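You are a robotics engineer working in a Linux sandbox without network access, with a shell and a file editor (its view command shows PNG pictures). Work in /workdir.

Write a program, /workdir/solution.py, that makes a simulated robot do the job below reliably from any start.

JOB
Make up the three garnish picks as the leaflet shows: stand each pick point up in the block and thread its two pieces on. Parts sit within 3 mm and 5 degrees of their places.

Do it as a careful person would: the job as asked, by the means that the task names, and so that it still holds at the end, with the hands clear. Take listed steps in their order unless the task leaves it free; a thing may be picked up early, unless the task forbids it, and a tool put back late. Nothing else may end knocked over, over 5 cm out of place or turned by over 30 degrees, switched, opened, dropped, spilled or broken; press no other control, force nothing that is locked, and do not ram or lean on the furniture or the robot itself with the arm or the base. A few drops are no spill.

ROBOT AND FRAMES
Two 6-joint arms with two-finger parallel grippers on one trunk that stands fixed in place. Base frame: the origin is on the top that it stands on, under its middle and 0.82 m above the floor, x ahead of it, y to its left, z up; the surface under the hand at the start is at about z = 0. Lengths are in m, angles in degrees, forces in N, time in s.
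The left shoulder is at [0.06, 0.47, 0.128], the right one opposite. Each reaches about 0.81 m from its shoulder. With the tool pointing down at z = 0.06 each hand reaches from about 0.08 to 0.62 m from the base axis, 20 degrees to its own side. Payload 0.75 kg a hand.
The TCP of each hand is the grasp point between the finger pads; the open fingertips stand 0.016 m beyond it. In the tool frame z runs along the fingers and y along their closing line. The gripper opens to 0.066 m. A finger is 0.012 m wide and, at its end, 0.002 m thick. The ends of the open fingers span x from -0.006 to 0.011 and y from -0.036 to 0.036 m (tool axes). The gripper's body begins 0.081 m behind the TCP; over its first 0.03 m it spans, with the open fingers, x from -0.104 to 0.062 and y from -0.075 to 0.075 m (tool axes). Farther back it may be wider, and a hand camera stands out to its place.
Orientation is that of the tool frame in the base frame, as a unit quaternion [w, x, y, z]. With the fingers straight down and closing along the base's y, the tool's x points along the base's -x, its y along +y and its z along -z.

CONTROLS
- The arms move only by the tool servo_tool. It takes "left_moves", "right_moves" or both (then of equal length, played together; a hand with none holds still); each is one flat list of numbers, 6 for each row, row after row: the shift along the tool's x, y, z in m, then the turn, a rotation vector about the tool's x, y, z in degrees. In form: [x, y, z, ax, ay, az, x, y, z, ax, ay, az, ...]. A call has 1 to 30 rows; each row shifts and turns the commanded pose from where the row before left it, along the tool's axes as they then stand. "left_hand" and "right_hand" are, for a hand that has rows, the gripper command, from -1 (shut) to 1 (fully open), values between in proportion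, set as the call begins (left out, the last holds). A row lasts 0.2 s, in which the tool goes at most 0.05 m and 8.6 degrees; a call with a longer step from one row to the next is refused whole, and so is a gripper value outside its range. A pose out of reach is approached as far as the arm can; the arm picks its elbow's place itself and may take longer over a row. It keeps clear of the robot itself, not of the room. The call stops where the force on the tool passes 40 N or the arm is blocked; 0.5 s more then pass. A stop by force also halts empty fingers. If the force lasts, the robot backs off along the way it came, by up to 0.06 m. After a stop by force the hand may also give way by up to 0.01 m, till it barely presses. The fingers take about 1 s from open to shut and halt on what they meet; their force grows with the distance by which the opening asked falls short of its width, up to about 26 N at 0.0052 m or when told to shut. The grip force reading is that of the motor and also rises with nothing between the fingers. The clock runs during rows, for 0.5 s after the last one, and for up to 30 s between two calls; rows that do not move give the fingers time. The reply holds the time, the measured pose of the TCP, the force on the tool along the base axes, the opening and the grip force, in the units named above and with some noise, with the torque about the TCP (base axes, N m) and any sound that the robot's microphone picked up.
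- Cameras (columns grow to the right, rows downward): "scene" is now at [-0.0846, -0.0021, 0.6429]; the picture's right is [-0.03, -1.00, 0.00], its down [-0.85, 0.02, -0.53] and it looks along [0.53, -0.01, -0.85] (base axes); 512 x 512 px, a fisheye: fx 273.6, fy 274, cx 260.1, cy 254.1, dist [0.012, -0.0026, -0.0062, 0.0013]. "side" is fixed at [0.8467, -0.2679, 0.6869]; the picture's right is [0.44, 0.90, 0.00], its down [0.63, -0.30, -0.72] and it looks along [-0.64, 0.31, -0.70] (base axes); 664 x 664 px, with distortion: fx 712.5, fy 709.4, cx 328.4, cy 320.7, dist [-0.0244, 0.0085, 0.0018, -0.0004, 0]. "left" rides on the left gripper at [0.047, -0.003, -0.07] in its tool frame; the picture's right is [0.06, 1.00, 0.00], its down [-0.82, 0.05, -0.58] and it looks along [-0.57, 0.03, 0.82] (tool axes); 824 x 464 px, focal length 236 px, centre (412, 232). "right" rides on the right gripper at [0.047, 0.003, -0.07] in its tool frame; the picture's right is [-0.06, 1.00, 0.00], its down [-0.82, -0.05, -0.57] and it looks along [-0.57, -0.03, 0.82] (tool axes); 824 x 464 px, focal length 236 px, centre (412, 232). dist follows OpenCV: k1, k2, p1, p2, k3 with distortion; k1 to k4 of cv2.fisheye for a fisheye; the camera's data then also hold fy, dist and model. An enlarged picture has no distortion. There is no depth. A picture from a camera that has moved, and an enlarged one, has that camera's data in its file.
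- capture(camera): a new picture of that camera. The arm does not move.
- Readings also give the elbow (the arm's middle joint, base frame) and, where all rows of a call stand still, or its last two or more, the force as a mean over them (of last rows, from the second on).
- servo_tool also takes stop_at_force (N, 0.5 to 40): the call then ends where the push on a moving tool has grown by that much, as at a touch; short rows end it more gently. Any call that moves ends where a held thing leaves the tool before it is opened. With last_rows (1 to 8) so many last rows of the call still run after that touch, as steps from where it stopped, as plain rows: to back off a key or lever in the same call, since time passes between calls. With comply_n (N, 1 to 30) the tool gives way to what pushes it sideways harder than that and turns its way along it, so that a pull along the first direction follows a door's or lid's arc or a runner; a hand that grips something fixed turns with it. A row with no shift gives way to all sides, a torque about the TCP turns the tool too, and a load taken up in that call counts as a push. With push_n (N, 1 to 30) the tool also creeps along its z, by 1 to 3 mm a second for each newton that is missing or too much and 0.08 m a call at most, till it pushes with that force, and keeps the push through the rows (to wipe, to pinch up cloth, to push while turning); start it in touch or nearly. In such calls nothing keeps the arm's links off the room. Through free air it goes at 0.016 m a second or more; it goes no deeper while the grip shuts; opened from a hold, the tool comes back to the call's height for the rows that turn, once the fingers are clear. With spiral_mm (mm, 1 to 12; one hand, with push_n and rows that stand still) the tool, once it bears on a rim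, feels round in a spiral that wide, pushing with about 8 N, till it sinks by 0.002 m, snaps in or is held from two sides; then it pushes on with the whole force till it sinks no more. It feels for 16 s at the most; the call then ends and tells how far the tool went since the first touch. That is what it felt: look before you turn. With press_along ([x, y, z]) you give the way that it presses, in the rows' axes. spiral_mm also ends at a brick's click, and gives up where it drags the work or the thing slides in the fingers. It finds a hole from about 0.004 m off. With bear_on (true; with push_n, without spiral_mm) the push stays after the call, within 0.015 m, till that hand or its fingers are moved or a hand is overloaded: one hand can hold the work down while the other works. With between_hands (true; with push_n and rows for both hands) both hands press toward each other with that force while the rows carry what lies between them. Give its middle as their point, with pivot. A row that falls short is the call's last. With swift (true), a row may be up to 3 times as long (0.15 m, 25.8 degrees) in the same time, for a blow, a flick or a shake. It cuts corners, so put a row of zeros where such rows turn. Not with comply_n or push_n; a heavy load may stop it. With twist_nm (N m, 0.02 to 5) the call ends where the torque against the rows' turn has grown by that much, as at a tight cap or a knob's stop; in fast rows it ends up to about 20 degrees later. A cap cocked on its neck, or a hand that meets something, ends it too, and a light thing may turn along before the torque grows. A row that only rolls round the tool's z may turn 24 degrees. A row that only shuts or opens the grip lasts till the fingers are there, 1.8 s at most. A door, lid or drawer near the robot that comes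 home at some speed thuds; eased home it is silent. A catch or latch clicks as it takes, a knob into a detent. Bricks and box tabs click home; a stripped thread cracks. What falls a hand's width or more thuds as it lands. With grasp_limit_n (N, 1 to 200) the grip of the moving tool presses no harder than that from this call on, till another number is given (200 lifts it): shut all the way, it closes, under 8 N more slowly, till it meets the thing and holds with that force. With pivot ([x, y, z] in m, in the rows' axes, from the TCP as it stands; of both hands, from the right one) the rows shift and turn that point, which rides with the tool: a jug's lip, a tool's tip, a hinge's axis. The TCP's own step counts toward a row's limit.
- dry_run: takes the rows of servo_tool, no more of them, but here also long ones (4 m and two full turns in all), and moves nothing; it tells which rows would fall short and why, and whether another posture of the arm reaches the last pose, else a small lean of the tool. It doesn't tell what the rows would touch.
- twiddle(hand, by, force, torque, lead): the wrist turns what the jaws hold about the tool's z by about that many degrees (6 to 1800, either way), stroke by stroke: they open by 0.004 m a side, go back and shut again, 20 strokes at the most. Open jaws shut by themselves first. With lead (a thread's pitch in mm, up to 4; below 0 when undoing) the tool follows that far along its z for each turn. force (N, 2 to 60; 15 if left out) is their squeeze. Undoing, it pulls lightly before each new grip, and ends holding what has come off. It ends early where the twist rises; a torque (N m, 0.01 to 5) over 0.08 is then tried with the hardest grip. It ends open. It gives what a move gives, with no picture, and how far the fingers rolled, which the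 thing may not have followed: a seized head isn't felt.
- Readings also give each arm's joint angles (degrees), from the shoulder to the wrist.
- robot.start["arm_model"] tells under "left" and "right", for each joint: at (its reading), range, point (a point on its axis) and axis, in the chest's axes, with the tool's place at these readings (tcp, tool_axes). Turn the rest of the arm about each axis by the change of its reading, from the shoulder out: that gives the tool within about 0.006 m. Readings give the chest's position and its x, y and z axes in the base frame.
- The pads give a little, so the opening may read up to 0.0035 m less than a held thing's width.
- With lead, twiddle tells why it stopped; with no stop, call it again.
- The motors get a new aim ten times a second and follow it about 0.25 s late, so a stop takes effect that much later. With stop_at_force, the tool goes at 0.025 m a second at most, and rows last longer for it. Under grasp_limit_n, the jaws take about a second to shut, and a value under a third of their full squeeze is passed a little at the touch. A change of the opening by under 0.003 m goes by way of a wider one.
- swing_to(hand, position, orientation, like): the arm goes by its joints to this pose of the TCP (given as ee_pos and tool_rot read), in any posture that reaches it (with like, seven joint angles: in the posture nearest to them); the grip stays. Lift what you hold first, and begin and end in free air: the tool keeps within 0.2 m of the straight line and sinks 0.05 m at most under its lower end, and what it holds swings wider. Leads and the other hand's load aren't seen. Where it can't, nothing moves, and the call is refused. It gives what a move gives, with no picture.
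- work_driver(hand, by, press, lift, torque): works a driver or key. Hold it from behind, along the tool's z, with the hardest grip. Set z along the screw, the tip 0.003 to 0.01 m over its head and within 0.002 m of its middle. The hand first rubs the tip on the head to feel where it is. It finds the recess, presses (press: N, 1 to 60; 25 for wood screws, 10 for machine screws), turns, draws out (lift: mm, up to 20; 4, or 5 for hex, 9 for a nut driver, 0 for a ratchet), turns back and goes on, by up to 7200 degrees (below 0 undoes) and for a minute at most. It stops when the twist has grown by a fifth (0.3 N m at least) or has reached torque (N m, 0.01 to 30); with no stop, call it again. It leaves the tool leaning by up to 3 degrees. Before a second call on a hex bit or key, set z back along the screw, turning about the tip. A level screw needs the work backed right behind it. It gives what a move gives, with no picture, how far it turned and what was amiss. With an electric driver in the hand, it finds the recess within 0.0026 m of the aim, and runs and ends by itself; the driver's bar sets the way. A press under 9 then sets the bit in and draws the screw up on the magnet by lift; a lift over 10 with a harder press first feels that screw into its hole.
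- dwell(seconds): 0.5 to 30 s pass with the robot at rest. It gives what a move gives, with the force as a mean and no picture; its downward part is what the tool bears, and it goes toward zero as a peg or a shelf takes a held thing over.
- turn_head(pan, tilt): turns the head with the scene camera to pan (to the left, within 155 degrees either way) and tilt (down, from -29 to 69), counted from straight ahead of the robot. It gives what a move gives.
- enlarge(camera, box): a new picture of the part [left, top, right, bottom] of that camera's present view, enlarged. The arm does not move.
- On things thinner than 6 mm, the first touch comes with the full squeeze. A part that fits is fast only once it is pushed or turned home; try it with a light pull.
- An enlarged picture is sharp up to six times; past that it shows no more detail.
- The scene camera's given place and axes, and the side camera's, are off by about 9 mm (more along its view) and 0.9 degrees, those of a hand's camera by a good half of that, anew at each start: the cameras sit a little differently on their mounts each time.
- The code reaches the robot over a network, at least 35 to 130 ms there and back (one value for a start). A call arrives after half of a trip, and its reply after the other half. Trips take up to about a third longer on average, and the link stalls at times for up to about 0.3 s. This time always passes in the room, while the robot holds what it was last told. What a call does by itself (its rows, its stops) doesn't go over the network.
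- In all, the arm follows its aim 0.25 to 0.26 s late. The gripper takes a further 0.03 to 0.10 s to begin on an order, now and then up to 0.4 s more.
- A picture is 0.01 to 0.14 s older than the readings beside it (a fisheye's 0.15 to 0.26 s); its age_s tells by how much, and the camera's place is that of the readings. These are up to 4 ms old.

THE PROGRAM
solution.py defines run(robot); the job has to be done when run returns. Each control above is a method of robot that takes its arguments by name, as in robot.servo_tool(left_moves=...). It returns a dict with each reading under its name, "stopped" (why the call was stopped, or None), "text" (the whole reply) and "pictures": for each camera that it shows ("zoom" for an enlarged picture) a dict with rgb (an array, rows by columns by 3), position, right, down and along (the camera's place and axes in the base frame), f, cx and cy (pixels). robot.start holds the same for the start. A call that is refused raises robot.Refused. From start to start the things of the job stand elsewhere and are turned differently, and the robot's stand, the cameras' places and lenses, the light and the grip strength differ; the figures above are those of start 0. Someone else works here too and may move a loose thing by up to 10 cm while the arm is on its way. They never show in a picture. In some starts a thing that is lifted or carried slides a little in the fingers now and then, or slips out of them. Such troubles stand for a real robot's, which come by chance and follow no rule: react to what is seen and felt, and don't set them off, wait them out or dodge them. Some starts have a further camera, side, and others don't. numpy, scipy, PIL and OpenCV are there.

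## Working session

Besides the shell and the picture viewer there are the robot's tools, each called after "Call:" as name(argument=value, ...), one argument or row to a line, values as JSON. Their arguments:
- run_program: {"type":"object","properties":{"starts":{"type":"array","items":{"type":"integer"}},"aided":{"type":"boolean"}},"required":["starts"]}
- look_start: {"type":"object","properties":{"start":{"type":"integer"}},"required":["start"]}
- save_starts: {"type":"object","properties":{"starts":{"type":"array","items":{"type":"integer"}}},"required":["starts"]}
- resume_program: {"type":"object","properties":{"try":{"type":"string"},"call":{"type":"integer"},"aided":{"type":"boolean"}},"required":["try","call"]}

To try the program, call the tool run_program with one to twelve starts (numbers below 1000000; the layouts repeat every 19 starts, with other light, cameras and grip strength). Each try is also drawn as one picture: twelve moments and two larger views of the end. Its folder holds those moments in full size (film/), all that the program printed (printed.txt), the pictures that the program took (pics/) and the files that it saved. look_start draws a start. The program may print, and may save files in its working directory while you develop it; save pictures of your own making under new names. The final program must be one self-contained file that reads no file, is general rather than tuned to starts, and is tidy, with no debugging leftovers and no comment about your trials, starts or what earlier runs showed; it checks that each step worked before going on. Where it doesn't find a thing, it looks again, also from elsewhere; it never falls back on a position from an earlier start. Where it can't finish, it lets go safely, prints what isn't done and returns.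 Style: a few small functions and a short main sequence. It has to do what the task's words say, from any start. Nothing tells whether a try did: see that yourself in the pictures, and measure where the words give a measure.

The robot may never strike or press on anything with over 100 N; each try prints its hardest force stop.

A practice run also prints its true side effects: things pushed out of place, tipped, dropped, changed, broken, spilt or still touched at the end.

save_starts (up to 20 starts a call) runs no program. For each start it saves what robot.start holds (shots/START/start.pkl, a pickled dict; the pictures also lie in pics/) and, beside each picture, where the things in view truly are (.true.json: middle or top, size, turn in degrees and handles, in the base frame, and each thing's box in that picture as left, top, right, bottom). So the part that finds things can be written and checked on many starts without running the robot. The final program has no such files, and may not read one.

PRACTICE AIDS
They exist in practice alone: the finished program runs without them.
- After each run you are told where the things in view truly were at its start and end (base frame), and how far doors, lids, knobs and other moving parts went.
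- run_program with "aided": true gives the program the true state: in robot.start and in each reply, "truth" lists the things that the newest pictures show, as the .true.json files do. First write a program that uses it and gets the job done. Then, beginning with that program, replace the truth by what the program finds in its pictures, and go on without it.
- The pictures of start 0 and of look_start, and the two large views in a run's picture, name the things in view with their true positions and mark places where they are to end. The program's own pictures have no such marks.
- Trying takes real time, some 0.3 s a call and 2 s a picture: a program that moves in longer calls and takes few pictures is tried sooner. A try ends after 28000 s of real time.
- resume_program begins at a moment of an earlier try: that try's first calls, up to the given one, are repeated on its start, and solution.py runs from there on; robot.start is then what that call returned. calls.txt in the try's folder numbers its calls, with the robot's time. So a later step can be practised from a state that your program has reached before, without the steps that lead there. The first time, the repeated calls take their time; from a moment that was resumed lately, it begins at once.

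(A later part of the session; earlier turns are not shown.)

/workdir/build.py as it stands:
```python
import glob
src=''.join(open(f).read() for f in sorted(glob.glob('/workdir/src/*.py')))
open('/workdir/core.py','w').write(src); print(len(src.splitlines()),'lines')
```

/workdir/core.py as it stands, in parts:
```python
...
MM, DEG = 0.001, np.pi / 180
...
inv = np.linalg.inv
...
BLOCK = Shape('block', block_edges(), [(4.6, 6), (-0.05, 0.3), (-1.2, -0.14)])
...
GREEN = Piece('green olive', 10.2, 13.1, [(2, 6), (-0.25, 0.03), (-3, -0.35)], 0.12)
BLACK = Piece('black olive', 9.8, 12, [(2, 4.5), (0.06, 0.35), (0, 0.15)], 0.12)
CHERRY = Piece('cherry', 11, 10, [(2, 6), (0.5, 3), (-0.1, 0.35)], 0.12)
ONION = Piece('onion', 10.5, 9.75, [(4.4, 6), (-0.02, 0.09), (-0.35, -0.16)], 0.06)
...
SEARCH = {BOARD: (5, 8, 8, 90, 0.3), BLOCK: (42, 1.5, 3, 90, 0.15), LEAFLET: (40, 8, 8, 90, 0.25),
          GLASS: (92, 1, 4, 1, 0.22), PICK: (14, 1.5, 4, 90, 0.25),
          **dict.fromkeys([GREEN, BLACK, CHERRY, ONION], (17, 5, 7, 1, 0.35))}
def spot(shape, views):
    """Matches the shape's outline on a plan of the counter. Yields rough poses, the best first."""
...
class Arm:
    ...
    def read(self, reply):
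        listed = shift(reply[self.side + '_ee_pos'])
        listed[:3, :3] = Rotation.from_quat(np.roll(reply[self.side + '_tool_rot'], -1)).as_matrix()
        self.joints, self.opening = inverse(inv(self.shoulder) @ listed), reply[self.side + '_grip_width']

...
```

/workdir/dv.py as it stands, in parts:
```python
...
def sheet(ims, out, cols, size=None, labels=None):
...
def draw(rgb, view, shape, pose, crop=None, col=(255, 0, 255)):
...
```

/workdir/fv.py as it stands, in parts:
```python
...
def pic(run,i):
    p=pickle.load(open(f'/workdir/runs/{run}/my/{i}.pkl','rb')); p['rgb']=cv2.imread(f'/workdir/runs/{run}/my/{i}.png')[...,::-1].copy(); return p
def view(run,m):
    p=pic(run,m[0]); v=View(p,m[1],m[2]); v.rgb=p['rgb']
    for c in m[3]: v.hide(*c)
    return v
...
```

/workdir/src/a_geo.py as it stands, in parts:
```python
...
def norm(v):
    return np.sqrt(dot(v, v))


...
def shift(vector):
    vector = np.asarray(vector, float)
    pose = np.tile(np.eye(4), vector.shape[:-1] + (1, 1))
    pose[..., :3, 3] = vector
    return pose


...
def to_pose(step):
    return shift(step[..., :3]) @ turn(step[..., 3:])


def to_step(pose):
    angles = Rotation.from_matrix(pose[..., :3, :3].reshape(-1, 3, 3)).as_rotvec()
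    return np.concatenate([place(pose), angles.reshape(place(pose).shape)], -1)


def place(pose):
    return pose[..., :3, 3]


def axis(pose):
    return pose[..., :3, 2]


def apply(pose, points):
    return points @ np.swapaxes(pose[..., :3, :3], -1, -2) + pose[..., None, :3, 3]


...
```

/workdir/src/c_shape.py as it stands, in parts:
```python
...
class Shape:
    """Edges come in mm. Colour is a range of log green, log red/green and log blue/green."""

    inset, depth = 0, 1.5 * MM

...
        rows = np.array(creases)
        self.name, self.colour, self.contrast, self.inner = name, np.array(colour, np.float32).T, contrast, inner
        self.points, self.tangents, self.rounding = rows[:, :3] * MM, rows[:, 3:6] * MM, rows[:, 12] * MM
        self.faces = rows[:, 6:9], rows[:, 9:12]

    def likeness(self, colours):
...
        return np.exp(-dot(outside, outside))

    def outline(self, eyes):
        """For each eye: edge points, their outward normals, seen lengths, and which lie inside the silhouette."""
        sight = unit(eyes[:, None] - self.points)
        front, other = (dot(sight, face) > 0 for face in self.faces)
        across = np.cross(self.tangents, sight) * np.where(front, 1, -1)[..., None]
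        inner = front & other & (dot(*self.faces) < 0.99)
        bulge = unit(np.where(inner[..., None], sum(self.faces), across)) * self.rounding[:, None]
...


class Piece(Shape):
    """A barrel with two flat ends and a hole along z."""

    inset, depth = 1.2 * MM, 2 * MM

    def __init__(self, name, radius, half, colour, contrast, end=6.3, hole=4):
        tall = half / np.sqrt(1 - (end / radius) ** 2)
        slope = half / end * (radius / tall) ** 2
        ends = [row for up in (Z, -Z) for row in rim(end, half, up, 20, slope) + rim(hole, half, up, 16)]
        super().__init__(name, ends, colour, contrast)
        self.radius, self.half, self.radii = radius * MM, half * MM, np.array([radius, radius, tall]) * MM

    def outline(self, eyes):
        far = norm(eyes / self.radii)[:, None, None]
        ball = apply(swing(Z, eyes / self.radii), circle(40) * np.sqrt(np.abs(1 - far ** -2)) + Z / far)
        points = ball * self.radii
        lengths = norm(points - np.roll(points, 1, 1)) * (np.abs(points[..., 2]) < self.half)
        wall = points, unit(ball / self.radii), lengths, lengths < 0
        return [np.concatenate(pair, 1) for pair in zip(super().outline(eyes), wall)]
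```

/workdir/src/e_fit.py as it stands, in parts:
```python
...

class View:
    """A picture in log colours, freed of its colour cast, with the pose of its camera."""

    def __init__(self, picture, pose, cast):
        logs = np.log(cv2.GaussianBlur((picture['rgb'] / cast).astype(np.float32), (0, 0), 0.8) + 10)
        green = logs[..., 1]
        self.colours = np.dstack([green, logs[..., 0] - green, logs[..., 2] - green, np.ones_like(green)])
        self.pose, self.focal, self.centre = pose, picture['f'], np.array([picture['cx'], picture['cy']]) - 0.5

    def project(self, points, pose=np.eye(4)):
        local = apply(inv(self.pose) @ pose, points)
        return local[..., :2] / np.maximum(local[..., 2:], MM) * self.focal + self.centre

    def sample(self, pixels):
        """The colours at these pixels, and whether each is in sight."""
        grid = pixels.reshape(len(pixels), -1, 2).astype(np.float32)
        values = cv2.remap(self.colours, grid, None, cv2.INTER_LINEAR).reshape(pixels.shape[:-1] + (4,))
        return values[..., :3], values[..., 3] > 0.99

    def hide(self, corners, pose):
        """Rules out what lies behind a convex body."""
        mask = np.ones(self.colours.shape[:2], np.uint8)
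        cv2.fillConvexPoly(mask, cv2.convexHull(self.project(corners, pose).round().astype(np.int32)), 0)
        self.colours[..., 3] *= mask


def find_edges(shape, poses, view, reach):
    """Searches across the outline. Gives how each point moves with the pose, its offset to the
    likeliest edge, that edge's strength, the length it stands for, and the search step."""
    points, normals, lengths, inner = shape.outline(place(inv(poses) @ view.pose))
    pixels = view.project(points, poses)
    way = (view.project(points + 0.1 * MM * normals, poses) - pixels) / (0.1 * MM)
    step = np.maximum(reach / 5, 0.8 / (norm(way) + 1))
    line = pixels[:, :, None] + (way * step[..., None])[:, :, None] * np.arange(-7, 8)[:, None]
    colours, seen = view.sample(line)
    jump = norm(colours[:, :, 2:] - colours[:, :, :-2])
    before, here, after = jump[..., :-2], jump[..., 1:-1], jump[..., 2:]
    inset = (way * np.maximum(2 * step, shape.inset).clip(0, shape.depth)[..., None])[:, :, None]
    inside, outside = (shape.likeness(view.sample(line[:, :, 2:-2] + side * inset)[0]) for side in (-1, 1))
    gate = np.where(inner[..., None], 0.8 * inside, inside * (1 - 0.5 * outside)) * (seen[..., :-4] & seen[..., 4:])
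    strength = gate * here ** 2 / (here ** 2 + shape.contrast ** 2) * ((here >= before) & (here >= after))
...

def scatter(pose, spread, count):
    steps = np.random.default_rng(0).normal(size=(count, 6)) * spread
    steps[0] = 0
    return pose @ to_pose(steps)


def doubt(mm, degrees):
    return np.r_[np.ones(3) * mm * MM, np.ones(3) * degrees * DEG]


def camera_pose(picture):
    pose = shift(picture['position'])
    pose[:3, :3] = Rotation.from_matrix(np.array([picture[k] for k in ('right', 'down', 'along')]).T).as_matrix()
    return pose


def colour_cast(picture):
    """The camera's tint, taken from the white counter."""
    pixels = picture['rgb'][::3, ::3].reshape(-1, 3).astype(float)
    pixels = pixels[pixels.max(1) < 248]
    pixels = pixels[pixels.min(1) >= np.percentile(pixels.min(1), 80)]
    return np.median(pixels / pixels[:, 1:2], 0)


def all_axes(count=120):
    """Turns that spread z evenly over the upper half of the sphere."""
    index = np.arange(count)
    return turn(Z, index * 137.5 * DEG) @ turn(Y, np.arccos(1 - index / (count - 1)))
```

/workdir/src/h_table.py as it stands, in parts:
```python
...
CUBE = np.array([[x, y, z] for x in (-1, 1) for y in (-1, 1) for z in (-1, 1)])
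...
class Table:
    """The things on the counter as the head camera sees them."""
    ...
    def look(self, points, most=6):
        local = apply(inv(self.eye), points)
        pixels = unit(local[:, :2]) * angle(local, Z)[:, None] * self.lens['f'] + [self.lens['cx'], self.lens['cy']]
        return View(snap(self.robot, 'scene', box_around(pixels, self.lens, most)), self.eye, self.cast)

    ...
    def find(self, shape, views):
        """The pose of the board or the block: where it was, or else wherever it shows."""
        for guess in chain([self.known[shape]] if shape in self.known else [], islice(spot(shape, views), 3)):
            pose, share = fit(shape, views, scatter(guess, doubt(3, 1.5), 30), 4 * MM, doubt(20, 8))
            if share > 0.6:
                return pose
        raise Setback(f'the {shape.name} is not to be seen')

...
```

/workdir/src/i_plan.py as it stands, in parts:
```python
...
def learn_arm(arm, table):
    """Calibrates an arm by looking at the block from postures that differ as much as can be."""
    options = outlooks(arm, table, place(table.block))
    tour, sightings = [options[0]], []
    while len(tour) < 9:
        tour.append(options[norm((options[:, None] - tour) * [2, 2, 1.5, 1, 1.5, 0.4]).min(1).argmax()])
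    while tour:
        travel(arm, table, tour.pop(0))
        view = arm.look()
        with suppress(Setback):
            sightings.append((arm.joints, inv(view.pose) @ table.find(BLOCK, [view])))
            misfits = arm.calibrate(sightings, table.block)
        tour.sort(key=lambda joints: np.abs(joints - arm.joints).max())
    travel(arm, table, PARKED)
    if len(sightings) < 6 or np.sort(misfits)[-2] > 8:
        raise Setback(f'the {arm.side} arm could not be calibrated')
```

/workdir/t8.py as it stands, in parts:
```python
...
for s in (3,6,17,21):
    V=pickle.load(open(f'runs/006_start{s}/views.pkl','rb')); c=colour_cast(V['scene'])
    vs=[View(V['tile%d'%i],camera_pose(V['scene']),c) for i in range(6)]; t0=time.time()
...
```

View /workdir/v/m.png

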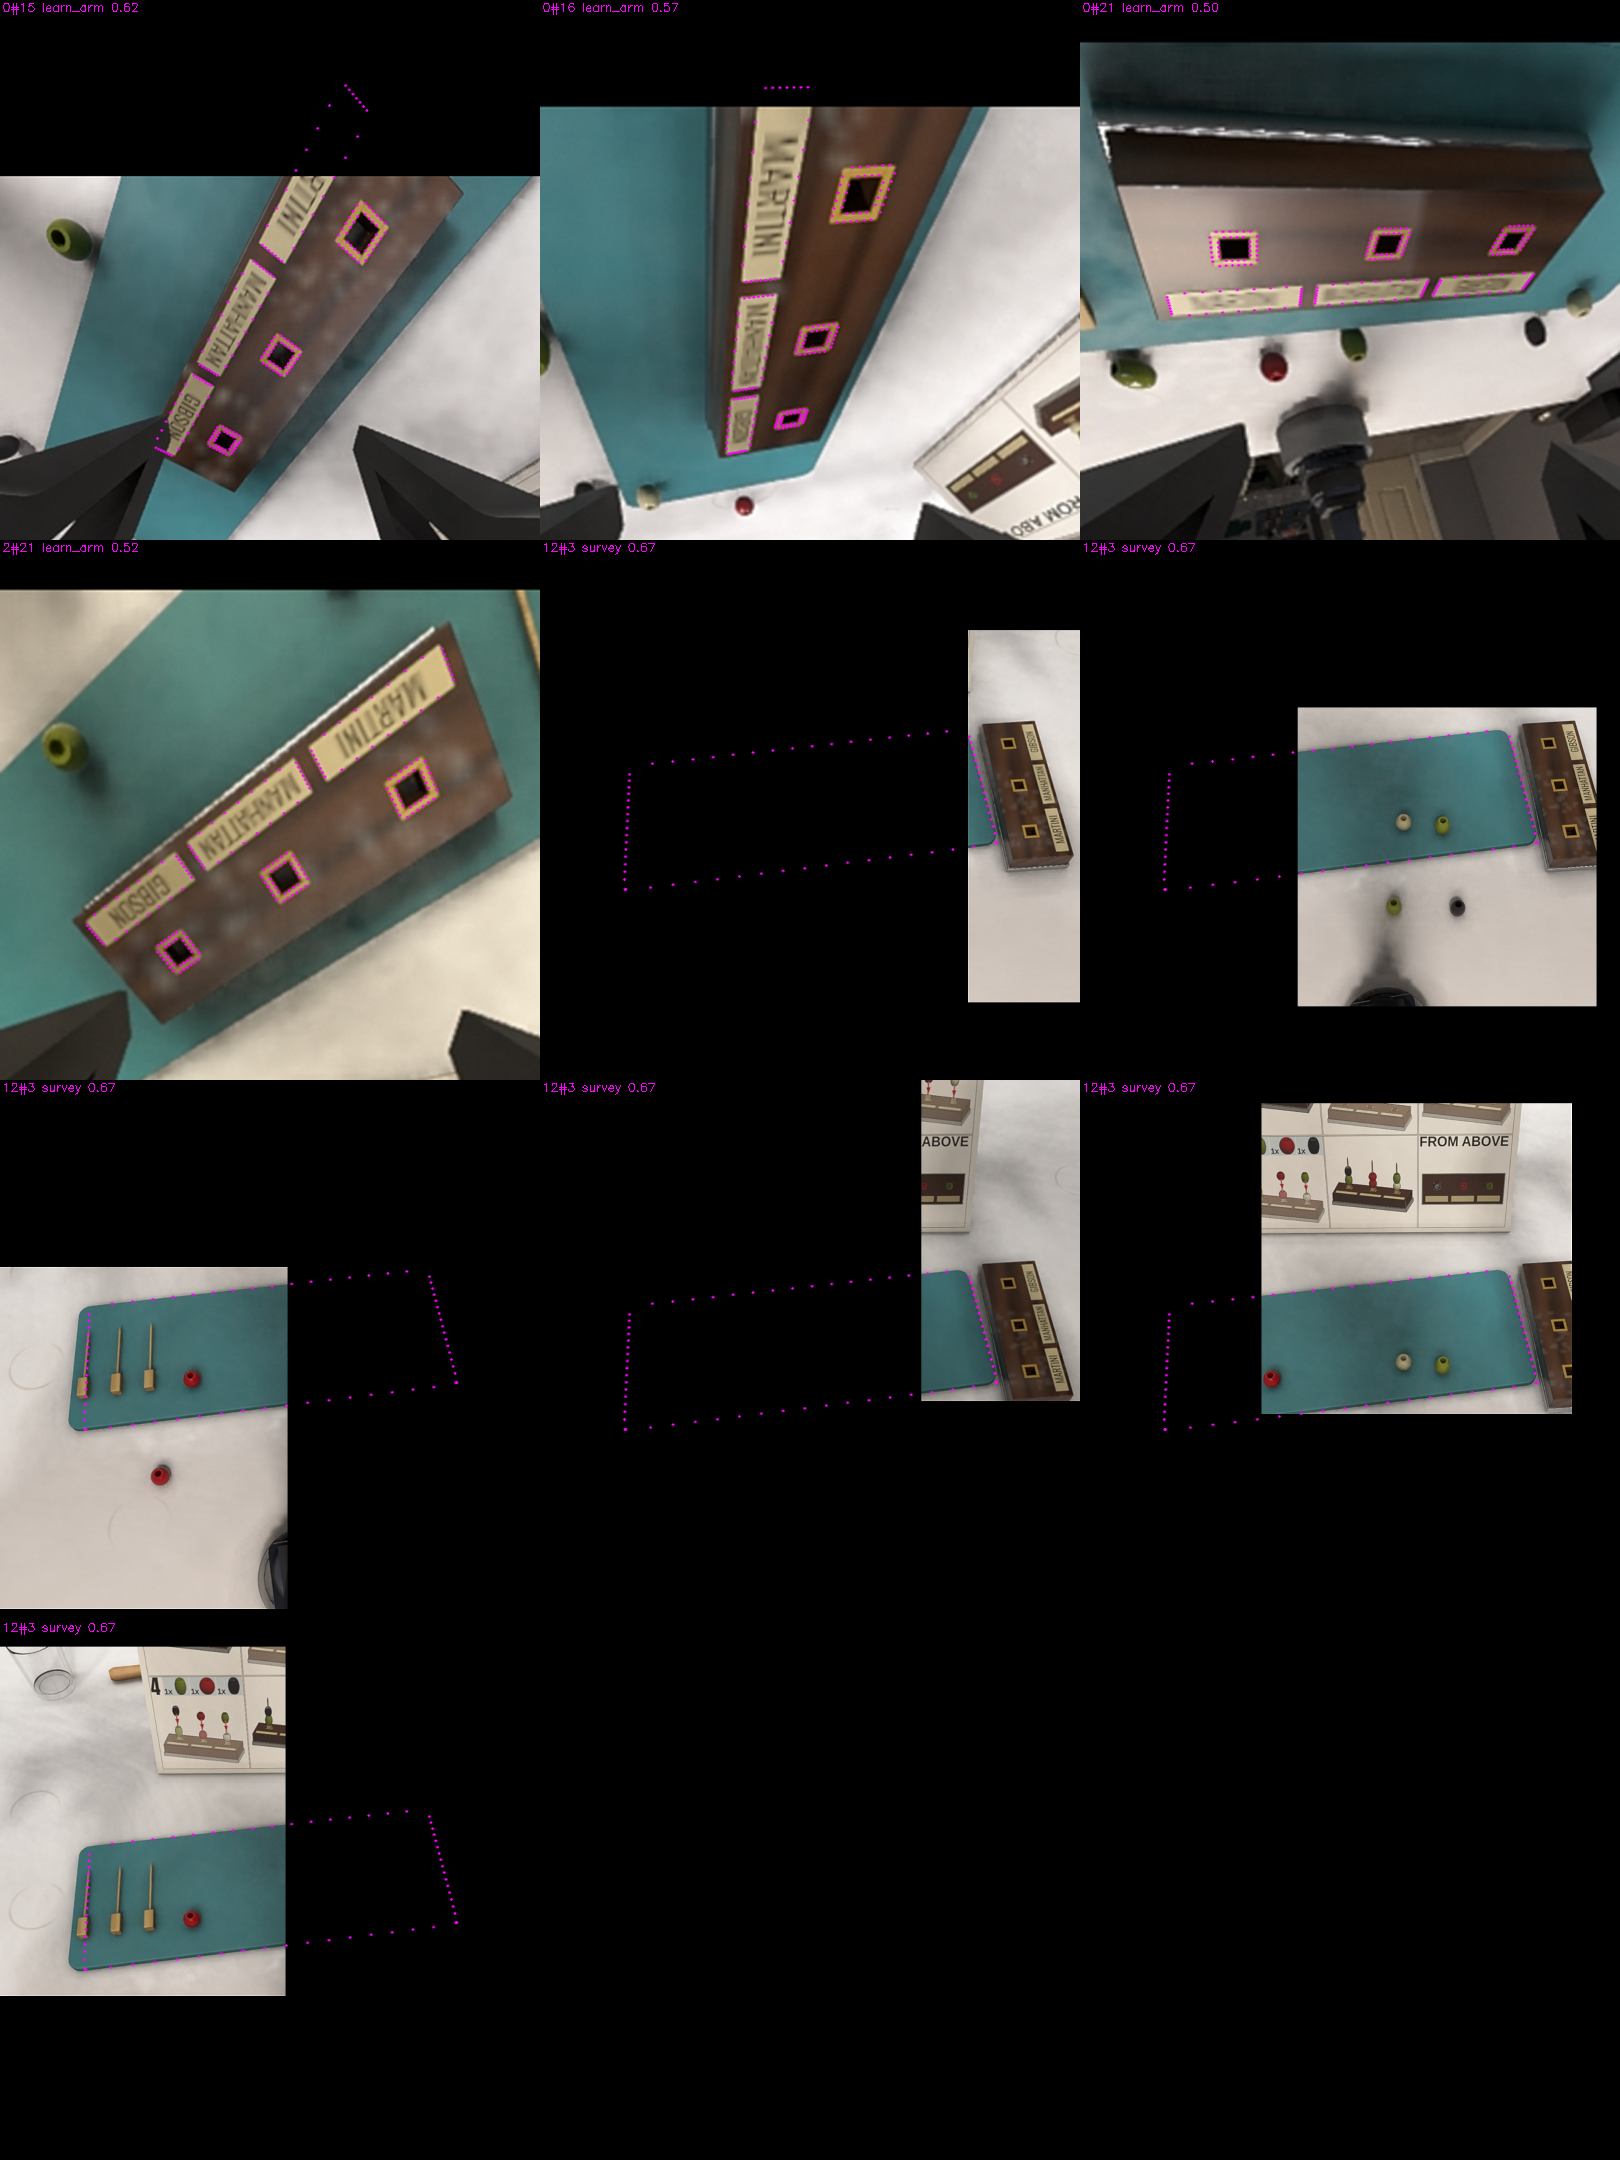

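```bash
cd /workdir; python - <<'E'
s=open('src/e_fit.py').read()
a=s.index("class View"); b=s.index("def scatter")
s=s[:a]+'''class View:
    """A picture freed of its tint, with the pose of its camera."""

    def __init__(self, picture, pose, cast):
        rgb = cv2.GaussianBlur((picture['rgb'] / cast).astype(np.float32), (0, 0), 0.7) + 10
        self.image = np.dstack([rgb, np.ones_like(rgb[..., 0])])
        self.pose, self.focal, self.centre = pose, picture['f'], np.array([picture['cx'], picture['cy']]) - 0.5

    def project(self, points, pose=np.eye(4)):
        local = apply(inv(self.pose) @ pose, points)
        return local[..., :2] / np.maximum(local[..., 2:], MM) * self.focal + self.centre

    def sample(self, pixels):
        """The colours at these pixels, and whether each is in sight."""
        grid = pixels.reshape(len(pixels), -1, 2).astype(np.float32)
        values = cv2.remap(self.image, grid, None, cv2.INTER_LINEAR, borderValue=(250, 250, 250, 0))
        values = values.reshape(pixels.shape[:-1] + (4,))
        return values[..., :3], values[..., 3] > 0.99

    def hide(self, corners, pose):
        """Rules out what lies behind a convex body."""
        mask = np.ones(self.image.shape[:2], np.uint8)
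        cv2.fillConvexPoly(mask, cv2.convexHull(self.project(corners, pose).round().astype(np.int32)), 0)
        self.image[..., 3] *= mask


def find_edges(shape, poses, view, reach):
    """Searches across the outline. Gives how each point moves with the pose, its offset to the
    likeliest edge, that edge's strength, the length it stands for, and the search step."""
    points, normals, lengths, inner = shape.outline(place(inv(poses) @ view.pose))
    pixels = view.project(points, poses)
    way = (view.project(points + 0.1 * MM * normals, poses) - pixels) / (0.1 * MM)
    step = np.maximum(reach / 5, 0.8 / (norm(way) + 1))
    line = np.float32(pixels[:, :, None] + (way * step[..., None])[:, :, None] * np.arange(-7, 8)[:, None])
    colours, seen = view.sample(line)
    jump = norm(colours[:, :, 2:] - colours[:, :, :-2])
    before, here, after = jump[..., :-2], jump[..., 1:-1], jump[..., 2:]
    contrast = norm(np.log(colours[:, :, 3:-1] / colours[:, :, 1:-3])) ** 2
    inset = np.float32(way * (2 * step).clip(*shape.inset)[..., None])[:, :, None]
    inside, outside = (shape.likeness(view.sample(line[:, :, 2:-2] + side * inset)[0]) for side in (-1, 1))
    strength = inside * np.where(inner[..., None], 0.8, 1 - 0.5 * outside) * contrast / (contrast + shape.contrast ** 2)
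    strength *= (here >= before) & (here >= after) & seen[..., :-4] & seen[..., 4:]
    where = np.arange(-5, 6) + np.clip((after - before) / (np.abs(4 * here - 2 * (before + after)) + 1e-6), -0.5, 0.5)
    best = np.argmax(strength / (1 + (where / 5) ** 2), -1)[..., None]
    where, strength = (np.take_along_axis(values, best, -1)[..., 0] for values in (where, strength))
    slopes = np.concatenate([normals, np.cross(points, normals)], -1)
    return slopes, where * step, strength, lengths * seen[..., 5:10].all(-1), step


def fit(shape, views, guesses, reach, spread):
    """Pulls each guessed pose onto the edges in the views, from up to `reach` away; `spread` is how far
    a guess may be off in its six freedoms. Gives the best pose and the share of its outline that was found."""
    poses, stiffness = guesses, 1 / np.asarray(spread) ** 2
    reach = reach * 0.5 ** (np.arange(len(poses)) % 3)[:, None]
    views = [view for view in views if view.sample(view.project(shape.points, poses[:1]))[1].any()] or views[:1]
    for stage, span in enumerate(np.r_[1, 0.75 ** np.arange(8), 0, 0]):
        found = zip(*(find_edges(shape, poses, view, span * reach) for view in views))
        slopes, offsets, strength, lengths, steps = (np.concatenate(part, 1) for part in found)
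        moved, misses = to_step(inv(guesses) @ poses), offsets
        for width in (6, 2.5, 1.2):
            weights = strength * np.sqrt(lengths / MM) / (1 + (misses / steps / width) ** 2) ** 2 / steps ** 2
            weighted = np.swapaxes(slopes * weights[..., None], 1, 2)
            change = np.linalg.solve(weighted @ slopes + np.diag(stiffness),
                                     weighted @ offsets[..., None] - (stiffness * moved)[..., None])
            misses = offsets - (slopes @ change)[..., 0]
        poses = poses @ to_pose(change[..., 0])
        support = (lengths * strength / (1 + (misses / steps) ** 4)).sum(1)
        share = support / (lengths.sum(1) + 5 * MM)
        keep = np.argsort(0.2 * lengths.sum(1) - support)[:max(6, len(poses) // (2 if stage > 1 else 1))]
        poses, guesses, reach, share = poses[keep], guesses[keep], reach[keep], share[keep]
    return poses[0], share[0]


'''+s[b:]
open('src/e_fit.py','w').write(s)
s=open('src/c_shape.py').read()
s=s.replace("inset, depth = 0, 1.5 * MM","inset = 0.4 * MM, 1.5 * MM").replace("inset, depth = 1.2 * MM, 2 * MM","inset = 2 * MM, 2 * MM")
s=s.replace('''    def likeness(self, colours):
''','''    def likeness(self, rgb):
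        colours = np.log(rgb) @ np.float32([[0, 1, 0], [1, -1, -1], [0, 0, 1]])
''')
open('src/c_shape.py','w').write(s)
s=open('src/h_table.py').read()
s=s.replace("scatter(guess, doubt(3, 1.5), 30), 4 * MM, doubt(20, 8))","scatter(guess, doubt(3, 1), 36), (SEARCH[shape][1] + 3) * MM, doubt(20, 5))")
open('src/h_table.py','w').write(s)
s=open('src/i_plan.py').read()
s=s.replace("view = arm.look()","view = arm.look(apply(table.block, CUBE * [0.11, 0.045, 0]))")
open('src/i_plan.py','w').write(s)
E
python build.py
cat > bench1.py <<'E'
from fv import *
def tview():
    for s in (3,6,17,21):
        V=pickle.load(open(f'runs/006_start{s}/views.pkl','rb')); yield s,[V['tile%d'%i] for i in range(6)],V['scene'],V['truth']
    for r in sorted(glob.glob('runs/01[1-9]_start*')):
        r=r[5:]
        try: tr=pickle.load(open(f'runs/{r}/state.pkl','rb'))[2]
        except Exception: continue
        yield r,[pic(r,i) for i in range(14,20)],pic(r,7),tr
ims=[];lab=[]
for s,tiles,sc,tr in tview():
    c=colour_cast(sc); vs=[View(p,camera_pose(sc),c) for p in tiles]; t=Table.__new__(Table); t.known={}; t0=time.time()
    B=t.find(BOARD,vs); K=t.find(BLOCK,vs); print(s,c,'block over board %.1f'%(place(inv(B)@K)[2]*1e3),axis(inv(B)@K)[:2]/DEG,'%.1fs'%(time.time()-t0))
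    for sh,n in ((PICK,3),(GREEN,2),(BLACK,1),(CHERRY,2),(ONION,1)):
        o=[]
        for g in islice(spot(sh,vs),n+3):
            pose,q=fit(sh,vs,scatter(g,doubt(2,1.5),16) if sh is PICK else g@all_axes(24),4*MM,doubt(10,3 if sh is PICK else 20))
            mid=place(pose@shift(.052*Z*(sh is PICK))); ok=any(norm(mid-x['centre'])<.035 for x in tr if sh.name in x['name'] and 'block' not in x['name'])
            o.append('%.2f%s'%(q,'*' if ok else 'L' if mid[0]>.46 else ''))
            if ok and sh in(BLACK,ONION):
                k=np.argmin([norm(v.project(mid[None])[0]-256) for v in vs]); ims.append(draw(tiles[k]['rgb'],vs[k],sh,pose,120)); lab.append('%.2f'%q)
        print('  ',sh.name,*o,end=';')
    print()
sheet(ims,'v/m.png',12,labels=lab)
E
python bench1.py
```

```text
759 lines
3 [0.96 1.   1.  ] block over board 43.9 [0.19 0.22] 2.4s
   pick 0.83* 0.79* 0.78* 0.83* 0.79* 0.78*;   green olive 0.74* 0.65* 0.68L 0.25L 0.31L;   black olive 0.60* 0.64L 0.63L 0.25L;   cherry 0.73* 0.66* 0.24L 0.66L 0.27L;   onion 0.49* 0.45 0.43 0.31L;
6 [1.03 1.   0.97] block over board 43.2 [0.13 0.39] 2.4s
   pick 0.77* 0.78* 0.75* 0.74* 0.78* 0.75*;   green olive 0.74 0.74 0.59L 0.32L 0.30L;   black olive 0.72* 0.57L 0.58L 0.18L;   cherry 0.73* 0.70* 0.63L 0.25L 0.34L;   onion 0.50* 0.40 0.46 0.45;
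17 [1.04 1.   0.97] block over board 44.4 [-0.01 -0.66] 2.3s
   pick 0.77* 0.70* 0.76* 0.72* 0.75* 0.77*;   green olive 0.67 0.63* 0.23L 0.63L 0.33L;   black olive 0.64 0.68L 0.67L 0.29L;   cherry 0.75* 0.72* 0.25L 0.68L 0.28L;   onion 0.49* 0.34 0.40 0.43;
21 [1.04 1.   0.98] block over board 44.5 [-0.01 -0.63] 2.3s
   pick 0.75* 0.77* 0.75* 0.77* 0.75* 0.76*;   green olive 0.56 0.72* 0.28L 0.29L 0.34L;   black olive 0.36 0.26L 0.29L 0.30;   cherry 0.81* 0.68* 0.25L 0.26L 0.28L;   onion 0.54* 0.39 0.38 0.40;
011_start0 [1.05 1.   1.  ] block over board 44.3 [ 0.08 -0.65] 2.4s
   pick 0.74* 0.73* 0.76* 0.75* 0.44 0.76*;   green olive 0.72* 0.74* 0.35L 0.28L 0.33L;   black olive 0.70* 0.34L 0.29L 0.31;   cherry 0.72* 0.68* 0.28L 0.27L 0.29L;   onion 0.75* 0.39 0.26L 0.44;
011_start1 [1.02 1.   1.03] block over board 41.3 [-0.84  8.01] 2.3s
   pick 0.79* 0.82* 0.79* 0.78* 0.81* 0.49*;   green olive 0.72* 0.65 0.62L 0.23L 0.29L;   black olive 0.22* 0.67L 0.28L 0.31L;   cherry 0.70 0.68* 0.23L 0.48L 0.29L;   onion 0.67 0.37 0.43 0.38;
011_start12 [1.02 1.   0.98] block over board 64.1 [ 0.87 -4.27] 2.3s
   pick 0.76* 0.81* 0.78* 0.81* 0.78* 0.76*;   green olive 0.57* 0.71 0.30L 0.32L 0.29L;   black olive 0.60 0.24L 0.18L 0.27;   cherry 0.73 0.63* 0.27L 0.25L 0.26L;   onion 0.70 0.41 0.41 0.41;
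011_start2 [1.05 1.   0.91] block over board 44.5 [ 0.01 -0.56] 2.2s
   pick 0.75* 0.64* 0.71* 0.75* 0.71* 0.65*;   green olive 0.75* 0.60 0.28L 0.23L 0.32L;   black olive 0.42 0.18L 0.26 0.19;   cherry 0.79* 0.65* 0.24L 0.62L 0.26L;   onion 0.48* 0.38 0.35 0.38;
```

View /workdir/v/m.png

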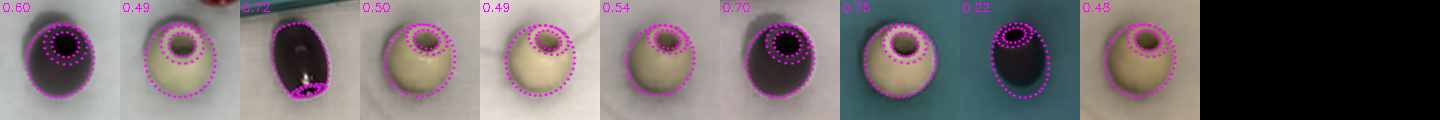

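```bash
cd /workdir && ls && cat build.py && cat src/a_geo.py src/b_kin.py src/c_shape.py src/d_things.py
```

```text
__pycache__
an1.py
an2.py
an3.py
bench1.py
build.py
core.py
dev.py
dimfit.py
dv.py
fitk.py
fv.py
geo1.py
geo2.py
geo3.py
kin.py
mont.py
pics
runs
shots
solution.py
src
start0
t1.py
t2.py
t3.py
t4.py
t5.py
t6.py
t7.py
t8.py
v
import glob
src=''.join(open(f).read() for f in sorted(glob.glob('/workdir/src/*.py')))
open('/workdir/core.py','w').write(src); print(len(src.splitlines()),'lines')
from collections import namedtuple
from contextlib import suppress
from itertools import chain, islice, permutations, product

import cv2
import numpy as np
from scipy.optimize import least_squares
from scipy.spatial.transform import Rotation

MM, DEG = 0.001, np.pi / 180
X, Y, Z = np.eye(3)


# ---- Geometry: poses are 4 x 4 matrices, and every helper also takes stacks of them ----

def norm(v):
    return np.sqrt(dot(v, v))


def dot(a, b):
    return np.einsum('...i,...i->...', a, b)


def unit(v):
    return v / (norm(v)[..., None] + 1e-12)


def shift(vector):
    vector = np.asarray(vector, float)
    pose = np.tile(np.eye(4), vector.shape[:-1] + (1, 1))
    pose[..., :3, 3] = vector
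    return pose


def turn(axis, angle=1.0):
    vector = np.asarray(angle, float)[..., None] * axis
    pose = shift(0 * vector)
    pose[..., :3, :3] = Rotation.from_rotvec(vector.reshape(-1, 3)).as_matrix().reshape(vector.shape + (3,))
    return pose


def to_pose(step):
    return shift(step[..., :3]) @ turn(step[..., 3:])


def to_step(pose):
    angles = Rotation.from_matrix(pose[..., :3, :3].reshape(-1, 3, 3)).as_rotvec()
    return np.concatenate([place(pose), angles.reshape(place(pose).shape)], -1)


def place(pose):
    return pose[..., :3, 3]


def axis(pose):
    return pose[..., :3, 2]


def apply(pose, points):
    return points @ np.swapaxes(pose[..., :3, :3], -1, -2) + pose[..., None, :3, 3]


def swing(a, b):
    """The shortest turn that takes direction a to direction b."""
    return turn(unit(np.cross(a, b)), angle(a, b))


def angle(a, b):
    return np.arctan2(norm(np.cross(a, b)), dot(a, b))


inv = np.linalg.inv


# ---- Kinematics of an arm, from its shoulder ----

UPPER_ARM, FOREARM, WRIST = np.array([0.05955, 0, 0.3]), 0.3, 0.1997
JOINT_RANGE = np.array([[-168, -98, 17, -165, 14, -168], [168, 66, 172, 165, 122, 168]]) * DEG
PARKED = np.array([0, -30, 100, 0, 110, 0]) * DEG


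def forward(joints):
    a, b, c, d, e, f = np.moveaxis(joints, -1, 0)
    return (turn(Z, a) @ turn(Y, b) @ shift(UPPER_ARM) @ turn(Y, c) @ shift(FOREARM * Z)
            @ turn(Z, d) @ turn(Y, e) @ turn(Z, f) @ shift(WRIST * Z))


def inverse(pose):
    x, y, z = np.moveaxis(place(pose) - WRIST * axis(pose), -1, 0)
    span, upper, kink = np.sqrt(x * x + y * y + z * z), norm(UPPER_ARM), angle(UPPER_ARM, Z)
    rise = np.arccos(np.clip((upper ** 2 + span ** 2 - FOREARM ** 2) / (2 * upper * span), -1, 1))
    bend = np.arccos(np.clip((span ** 2 - upper ** 2 - FOREARM ** 2) / (2 * upper * FOREARM), -1, 1))
    a, b, c = np.arctan2(y, x), np.arctan2(np.hypot(x, y), z) - rise - kink, bend + kink
    rest = turn(Y, -b - c) @ turn(Z, -a) @ pose
    return np.stack([a, b, c, np.arctan2(rest[..., 1, 2], rest[..., 0, 2]), angle(axis(rest), Z),
                     np.arctan2(rest[..., 2, 1], -rest[..., 2, 0])], -1)


# ---- Shapes: what the things look like, as edges in their own frame and a colour ----

def crease(start, end, face, other_face, count, rounding=0.0):
    """Rows of point, tangent, the two faces that meet there and the rounding of the edge."""
    start, end = np.array(start, float), np.array(end, float)
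    return [np.r_[start + t * (end - start), (end - start) / count, face, other_face, r]
            for t, r in zip((np.arange(count) + 1) / (count + 1), np.broadcast_to(rounding, count))]


def polygon(corners, count, face=Z):
    return [row for a, b in zip(corners, np.roll(corners, -1, 0)) for row in crease(a, b, face, face, count)]


def rectangle(middle, half_x, half_y):
    return np.array(middle) + np.array([[1, 1, 0], [-1, 1, 0], [-1, -1, 0], [1, -1, 0]]) * [half_x, half_y, 0]


def circle(count):
    return turn(Z, np.arange(count) * 2 * np.pi / count)[:, :3, 0]


def box(half_x, half_y, height, rounding, count):
    rows, corners = [], rectangle(rounding * Z, half_x - rounding, half_y - rounding)
    for a, b in zip(corners, np.roll(corners, -1, 0)):
        wall, up = np.cross(unit(b - a), Z), (height - 2 * rounding) * Z
        rows += crease(a, b, wall, -Z, count, rounding) + crease(b + up, a + up, wall, Z, count, rounding)
        rows += crease(b, b + up, wall, unit(b - a), round(height / 3), rounding)
    return rows


def rim(radius, height, face, count, slope=None):
    """A round edge on a flat face: of a hole, or, given the slope of the wall, of a solid."""
    way = 2 * np.pi * radius / count * (-1 if slope is None else 1)
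    return [np.r_[radius * out + height * face, way * np.cross(face, out), face,
                  0.9 * face if slope is None else unit(out + slope * face), 0] for out in circle(count)]


class Shape:
    """Edges come in mm. Colour is a range of log green, log red/green and log blue/green."""

    inset = 0.4 * MM, 1.5 * MM

    def __init__(self, name, creases, colour, contrast=0.15, inner=1.0):
        rows = np.array(creases)
        self.name, self.colour, self.contrast, self.inner = name, np.array(colour, np.float32).T, contrast, inner
        self.points, self.tangents, self.rounding = rows[:, :3] * MM, rows[:, 3:6] * MM, rows[:, 12] * MM
        self.faces = rows[:, 6:9], rows[:, 9:12]

    def likeness(self, rgb):
        colours = np.log(rgb) @ np.float32([[0, 1, 0], [1, -1, -1], [0, 0, 1]])
        outside = (colours - np.clip(colours, *self.colour)) / np.float32([0.3, 0.08, 0.08])
        return np.exp(-dot(outside, outside))

    def outline(self, eyes):
        """For each eye: edge points, their outward normals, seen lengths, and which lie inside the silhouette."""
        sight = unit(eyes[:, None] - self.points)
        front, other = (dot(sight, face) > 0 for face in self.faces)
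        across = np.cross(self.tangents, sight) * np.where(front, 1, -1)[..., None]
        inner = front & other & (dot(*self.faces) < 0.99)
        bulge = unit(np.where(inner[..., None], sum(self.faces), across)) * self.rounding[:, None]
        return self.points + bulge, unit(across), norm(across) * np.where(inner, self.inner, front | other), inner


class Piece(Shape):
    """A barrel with two flat ends and a hole along z."""

    inset = 2 * MM, 2 * MM

    def __init__(self, name, radius, half, colour, contrast, end=6.3, hole=4):
        tall = half / np.sqrt(1 - (end / radius) ** 2)
        slope = half / end * (radius / tall) ** 2
        ends = [row for up in (Z, -Z) for row in rim(end, half, up, 20, slope) + rim(hole, half, up, 16)]
        super().__init__(name, ends, colour, contrast)
        self.radius, self.half, self.radii = radius * MM, half * MM, np.array([radius, radius, tall]) * MM

    def outline(self, eyes):
        far = norm(eyes / self.radii)[:, None, None]
        ball = apply(swing(Z, eyes / self.radii), circle(40) * np.sqrt(np.abs(1 - far ** -2)) + Z / far)
        points = ball * self.radii
        lengths = norm(points - np.roll(points, 1, 1)) * (np.abs(points[..., 2]) < self.half)
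        wall = points, unit(ball / self.radii), lengths, lengths < 0
        return [np.concatenate(pair, 1) for pair in zip(super().outline(eyes), wall)]


def block_edges():
    rows = []
    for x, y, _ in SOCKETS / MM:
        rows += polygon(rectangle([x, y, 0], 9.4, 9.4), 6) + polygon(rectangle([x, y, 0], 6.4, 6.4)[::-1], 4)
        rows += polygon(rectangle([x, -25, 0.35], 31, 8), 7)
    return rows


def pick_edges():
    rows, tip = box(6, 6, HANDLE / MM, 1, 5), PICK_LENGTH / MM * Z
    for side in (X, -X):
        rows += crease(HANDLE / MM * Z, tip - 9 * Z, side, -side, 20, 1.5)
        rows += crease(tip - 9 * Z, tip, side, -side, 5, np.linspace(1.25, 0.45, 5))
        rows += crease(tip - side, tip + side, np.cross(Z, side), np.cross(Z, side), 1)
    return rows


def finger_corners(corners, opening):
    """The given corners of one finger (mm), for both fingers in the tool frame."""
    return [(corners * MM + opening / 2 * Y) * [1, side, 1] for side in (1, -1)]


def fingers(opening):
    left, right = finger_corners(FINGER[:5], opening)
    rows = [row for line in (left[::-1] / MM, right / MM) for a, b in zip(line, line[1:])
            for row in crease(a, b, -Z, -Z, min(12, int(2 * norm(b - a))))]
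    return Shape('fingers', rows, [(2, 4.4), (-0.15, 0.12), (-0.12, 0.12)])


SOCKETS = np.array([[-70, 8, 0], [0, 8, 0], [70, 8, 0]]) * MM
SOCKET_DEPTH, BLOCK_HEIGHT, BOARD_HEIGHT, HANDLE, PICK_LENGTH = np.array([18, 36, 10, 26, 106]) * MM
FINGER = np.array([[-27.2, 7.05, -53.3], [-2.2, 0, 15.7], [7.7, 0, 15.7], [7.7, 1.37, 15.7], [17.1, 22.9, -31.8],
                   [18.7, 5.7, -38.3], [-27, 30, -53]])
KNUCKLE = np.array([[x, y, z] for x, z in ((19, -37), (26, -45), (27, -58), (15, -78), (-30, -78), (-28, -56))
                    for y in (6.8, 45)])

BLOCK = Shape('block', block_edges(), [(4.6, 6), (-0.05, 0.3), (-1.2, -0.14)])
BOARD = Shape('board', box(250, 95, 10, 3.2, 16), [(3.5, 6), (-1.5, -0.22), (-0.1, 0.25)], inner=0)
PICK = Shape('pick', pick_edges(), [(3.6, 6), (-0.12, 0.28), (-0.6, -0.18)], 0.08, inner=0.3)
GREEN = Piece('green olive', 10.2, 13.1, [(2, 6), (-0.25, 0.03), (-3, -0.35)], 0.12)
BLACK = Piece('black olive', 9.8, 12, [(2, 4.5), (0.06, 0.35), (0, 0.15)], 0.12)
CHERRY = Piece('cherry', 11, 10, [(2, 6), (0.5, 3), (-0.1, 0.35)], 0.12)
ONION = Piece('onion', 10.5, 9.75, [(4.4, 6), (-0.02, 0.09), (-0.35, -0.16)], 0.06)
LEAFLET = Shape('leaflet', [row for x in (-138, 0, 138) for row in polygon(rectangle([x, 0, 0], 60, 23), 12)],
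                [(2, 5), (0.08, 0.5), (-0.3, -0.03)])
GLASS = Shape('glass', polygon(41 * circle(48), 1) + polygon(39 * circle(48)[::-1], 1),
              [(2, 4.9), (-0.1, 0.1), (-0.1, 0.1)])
```

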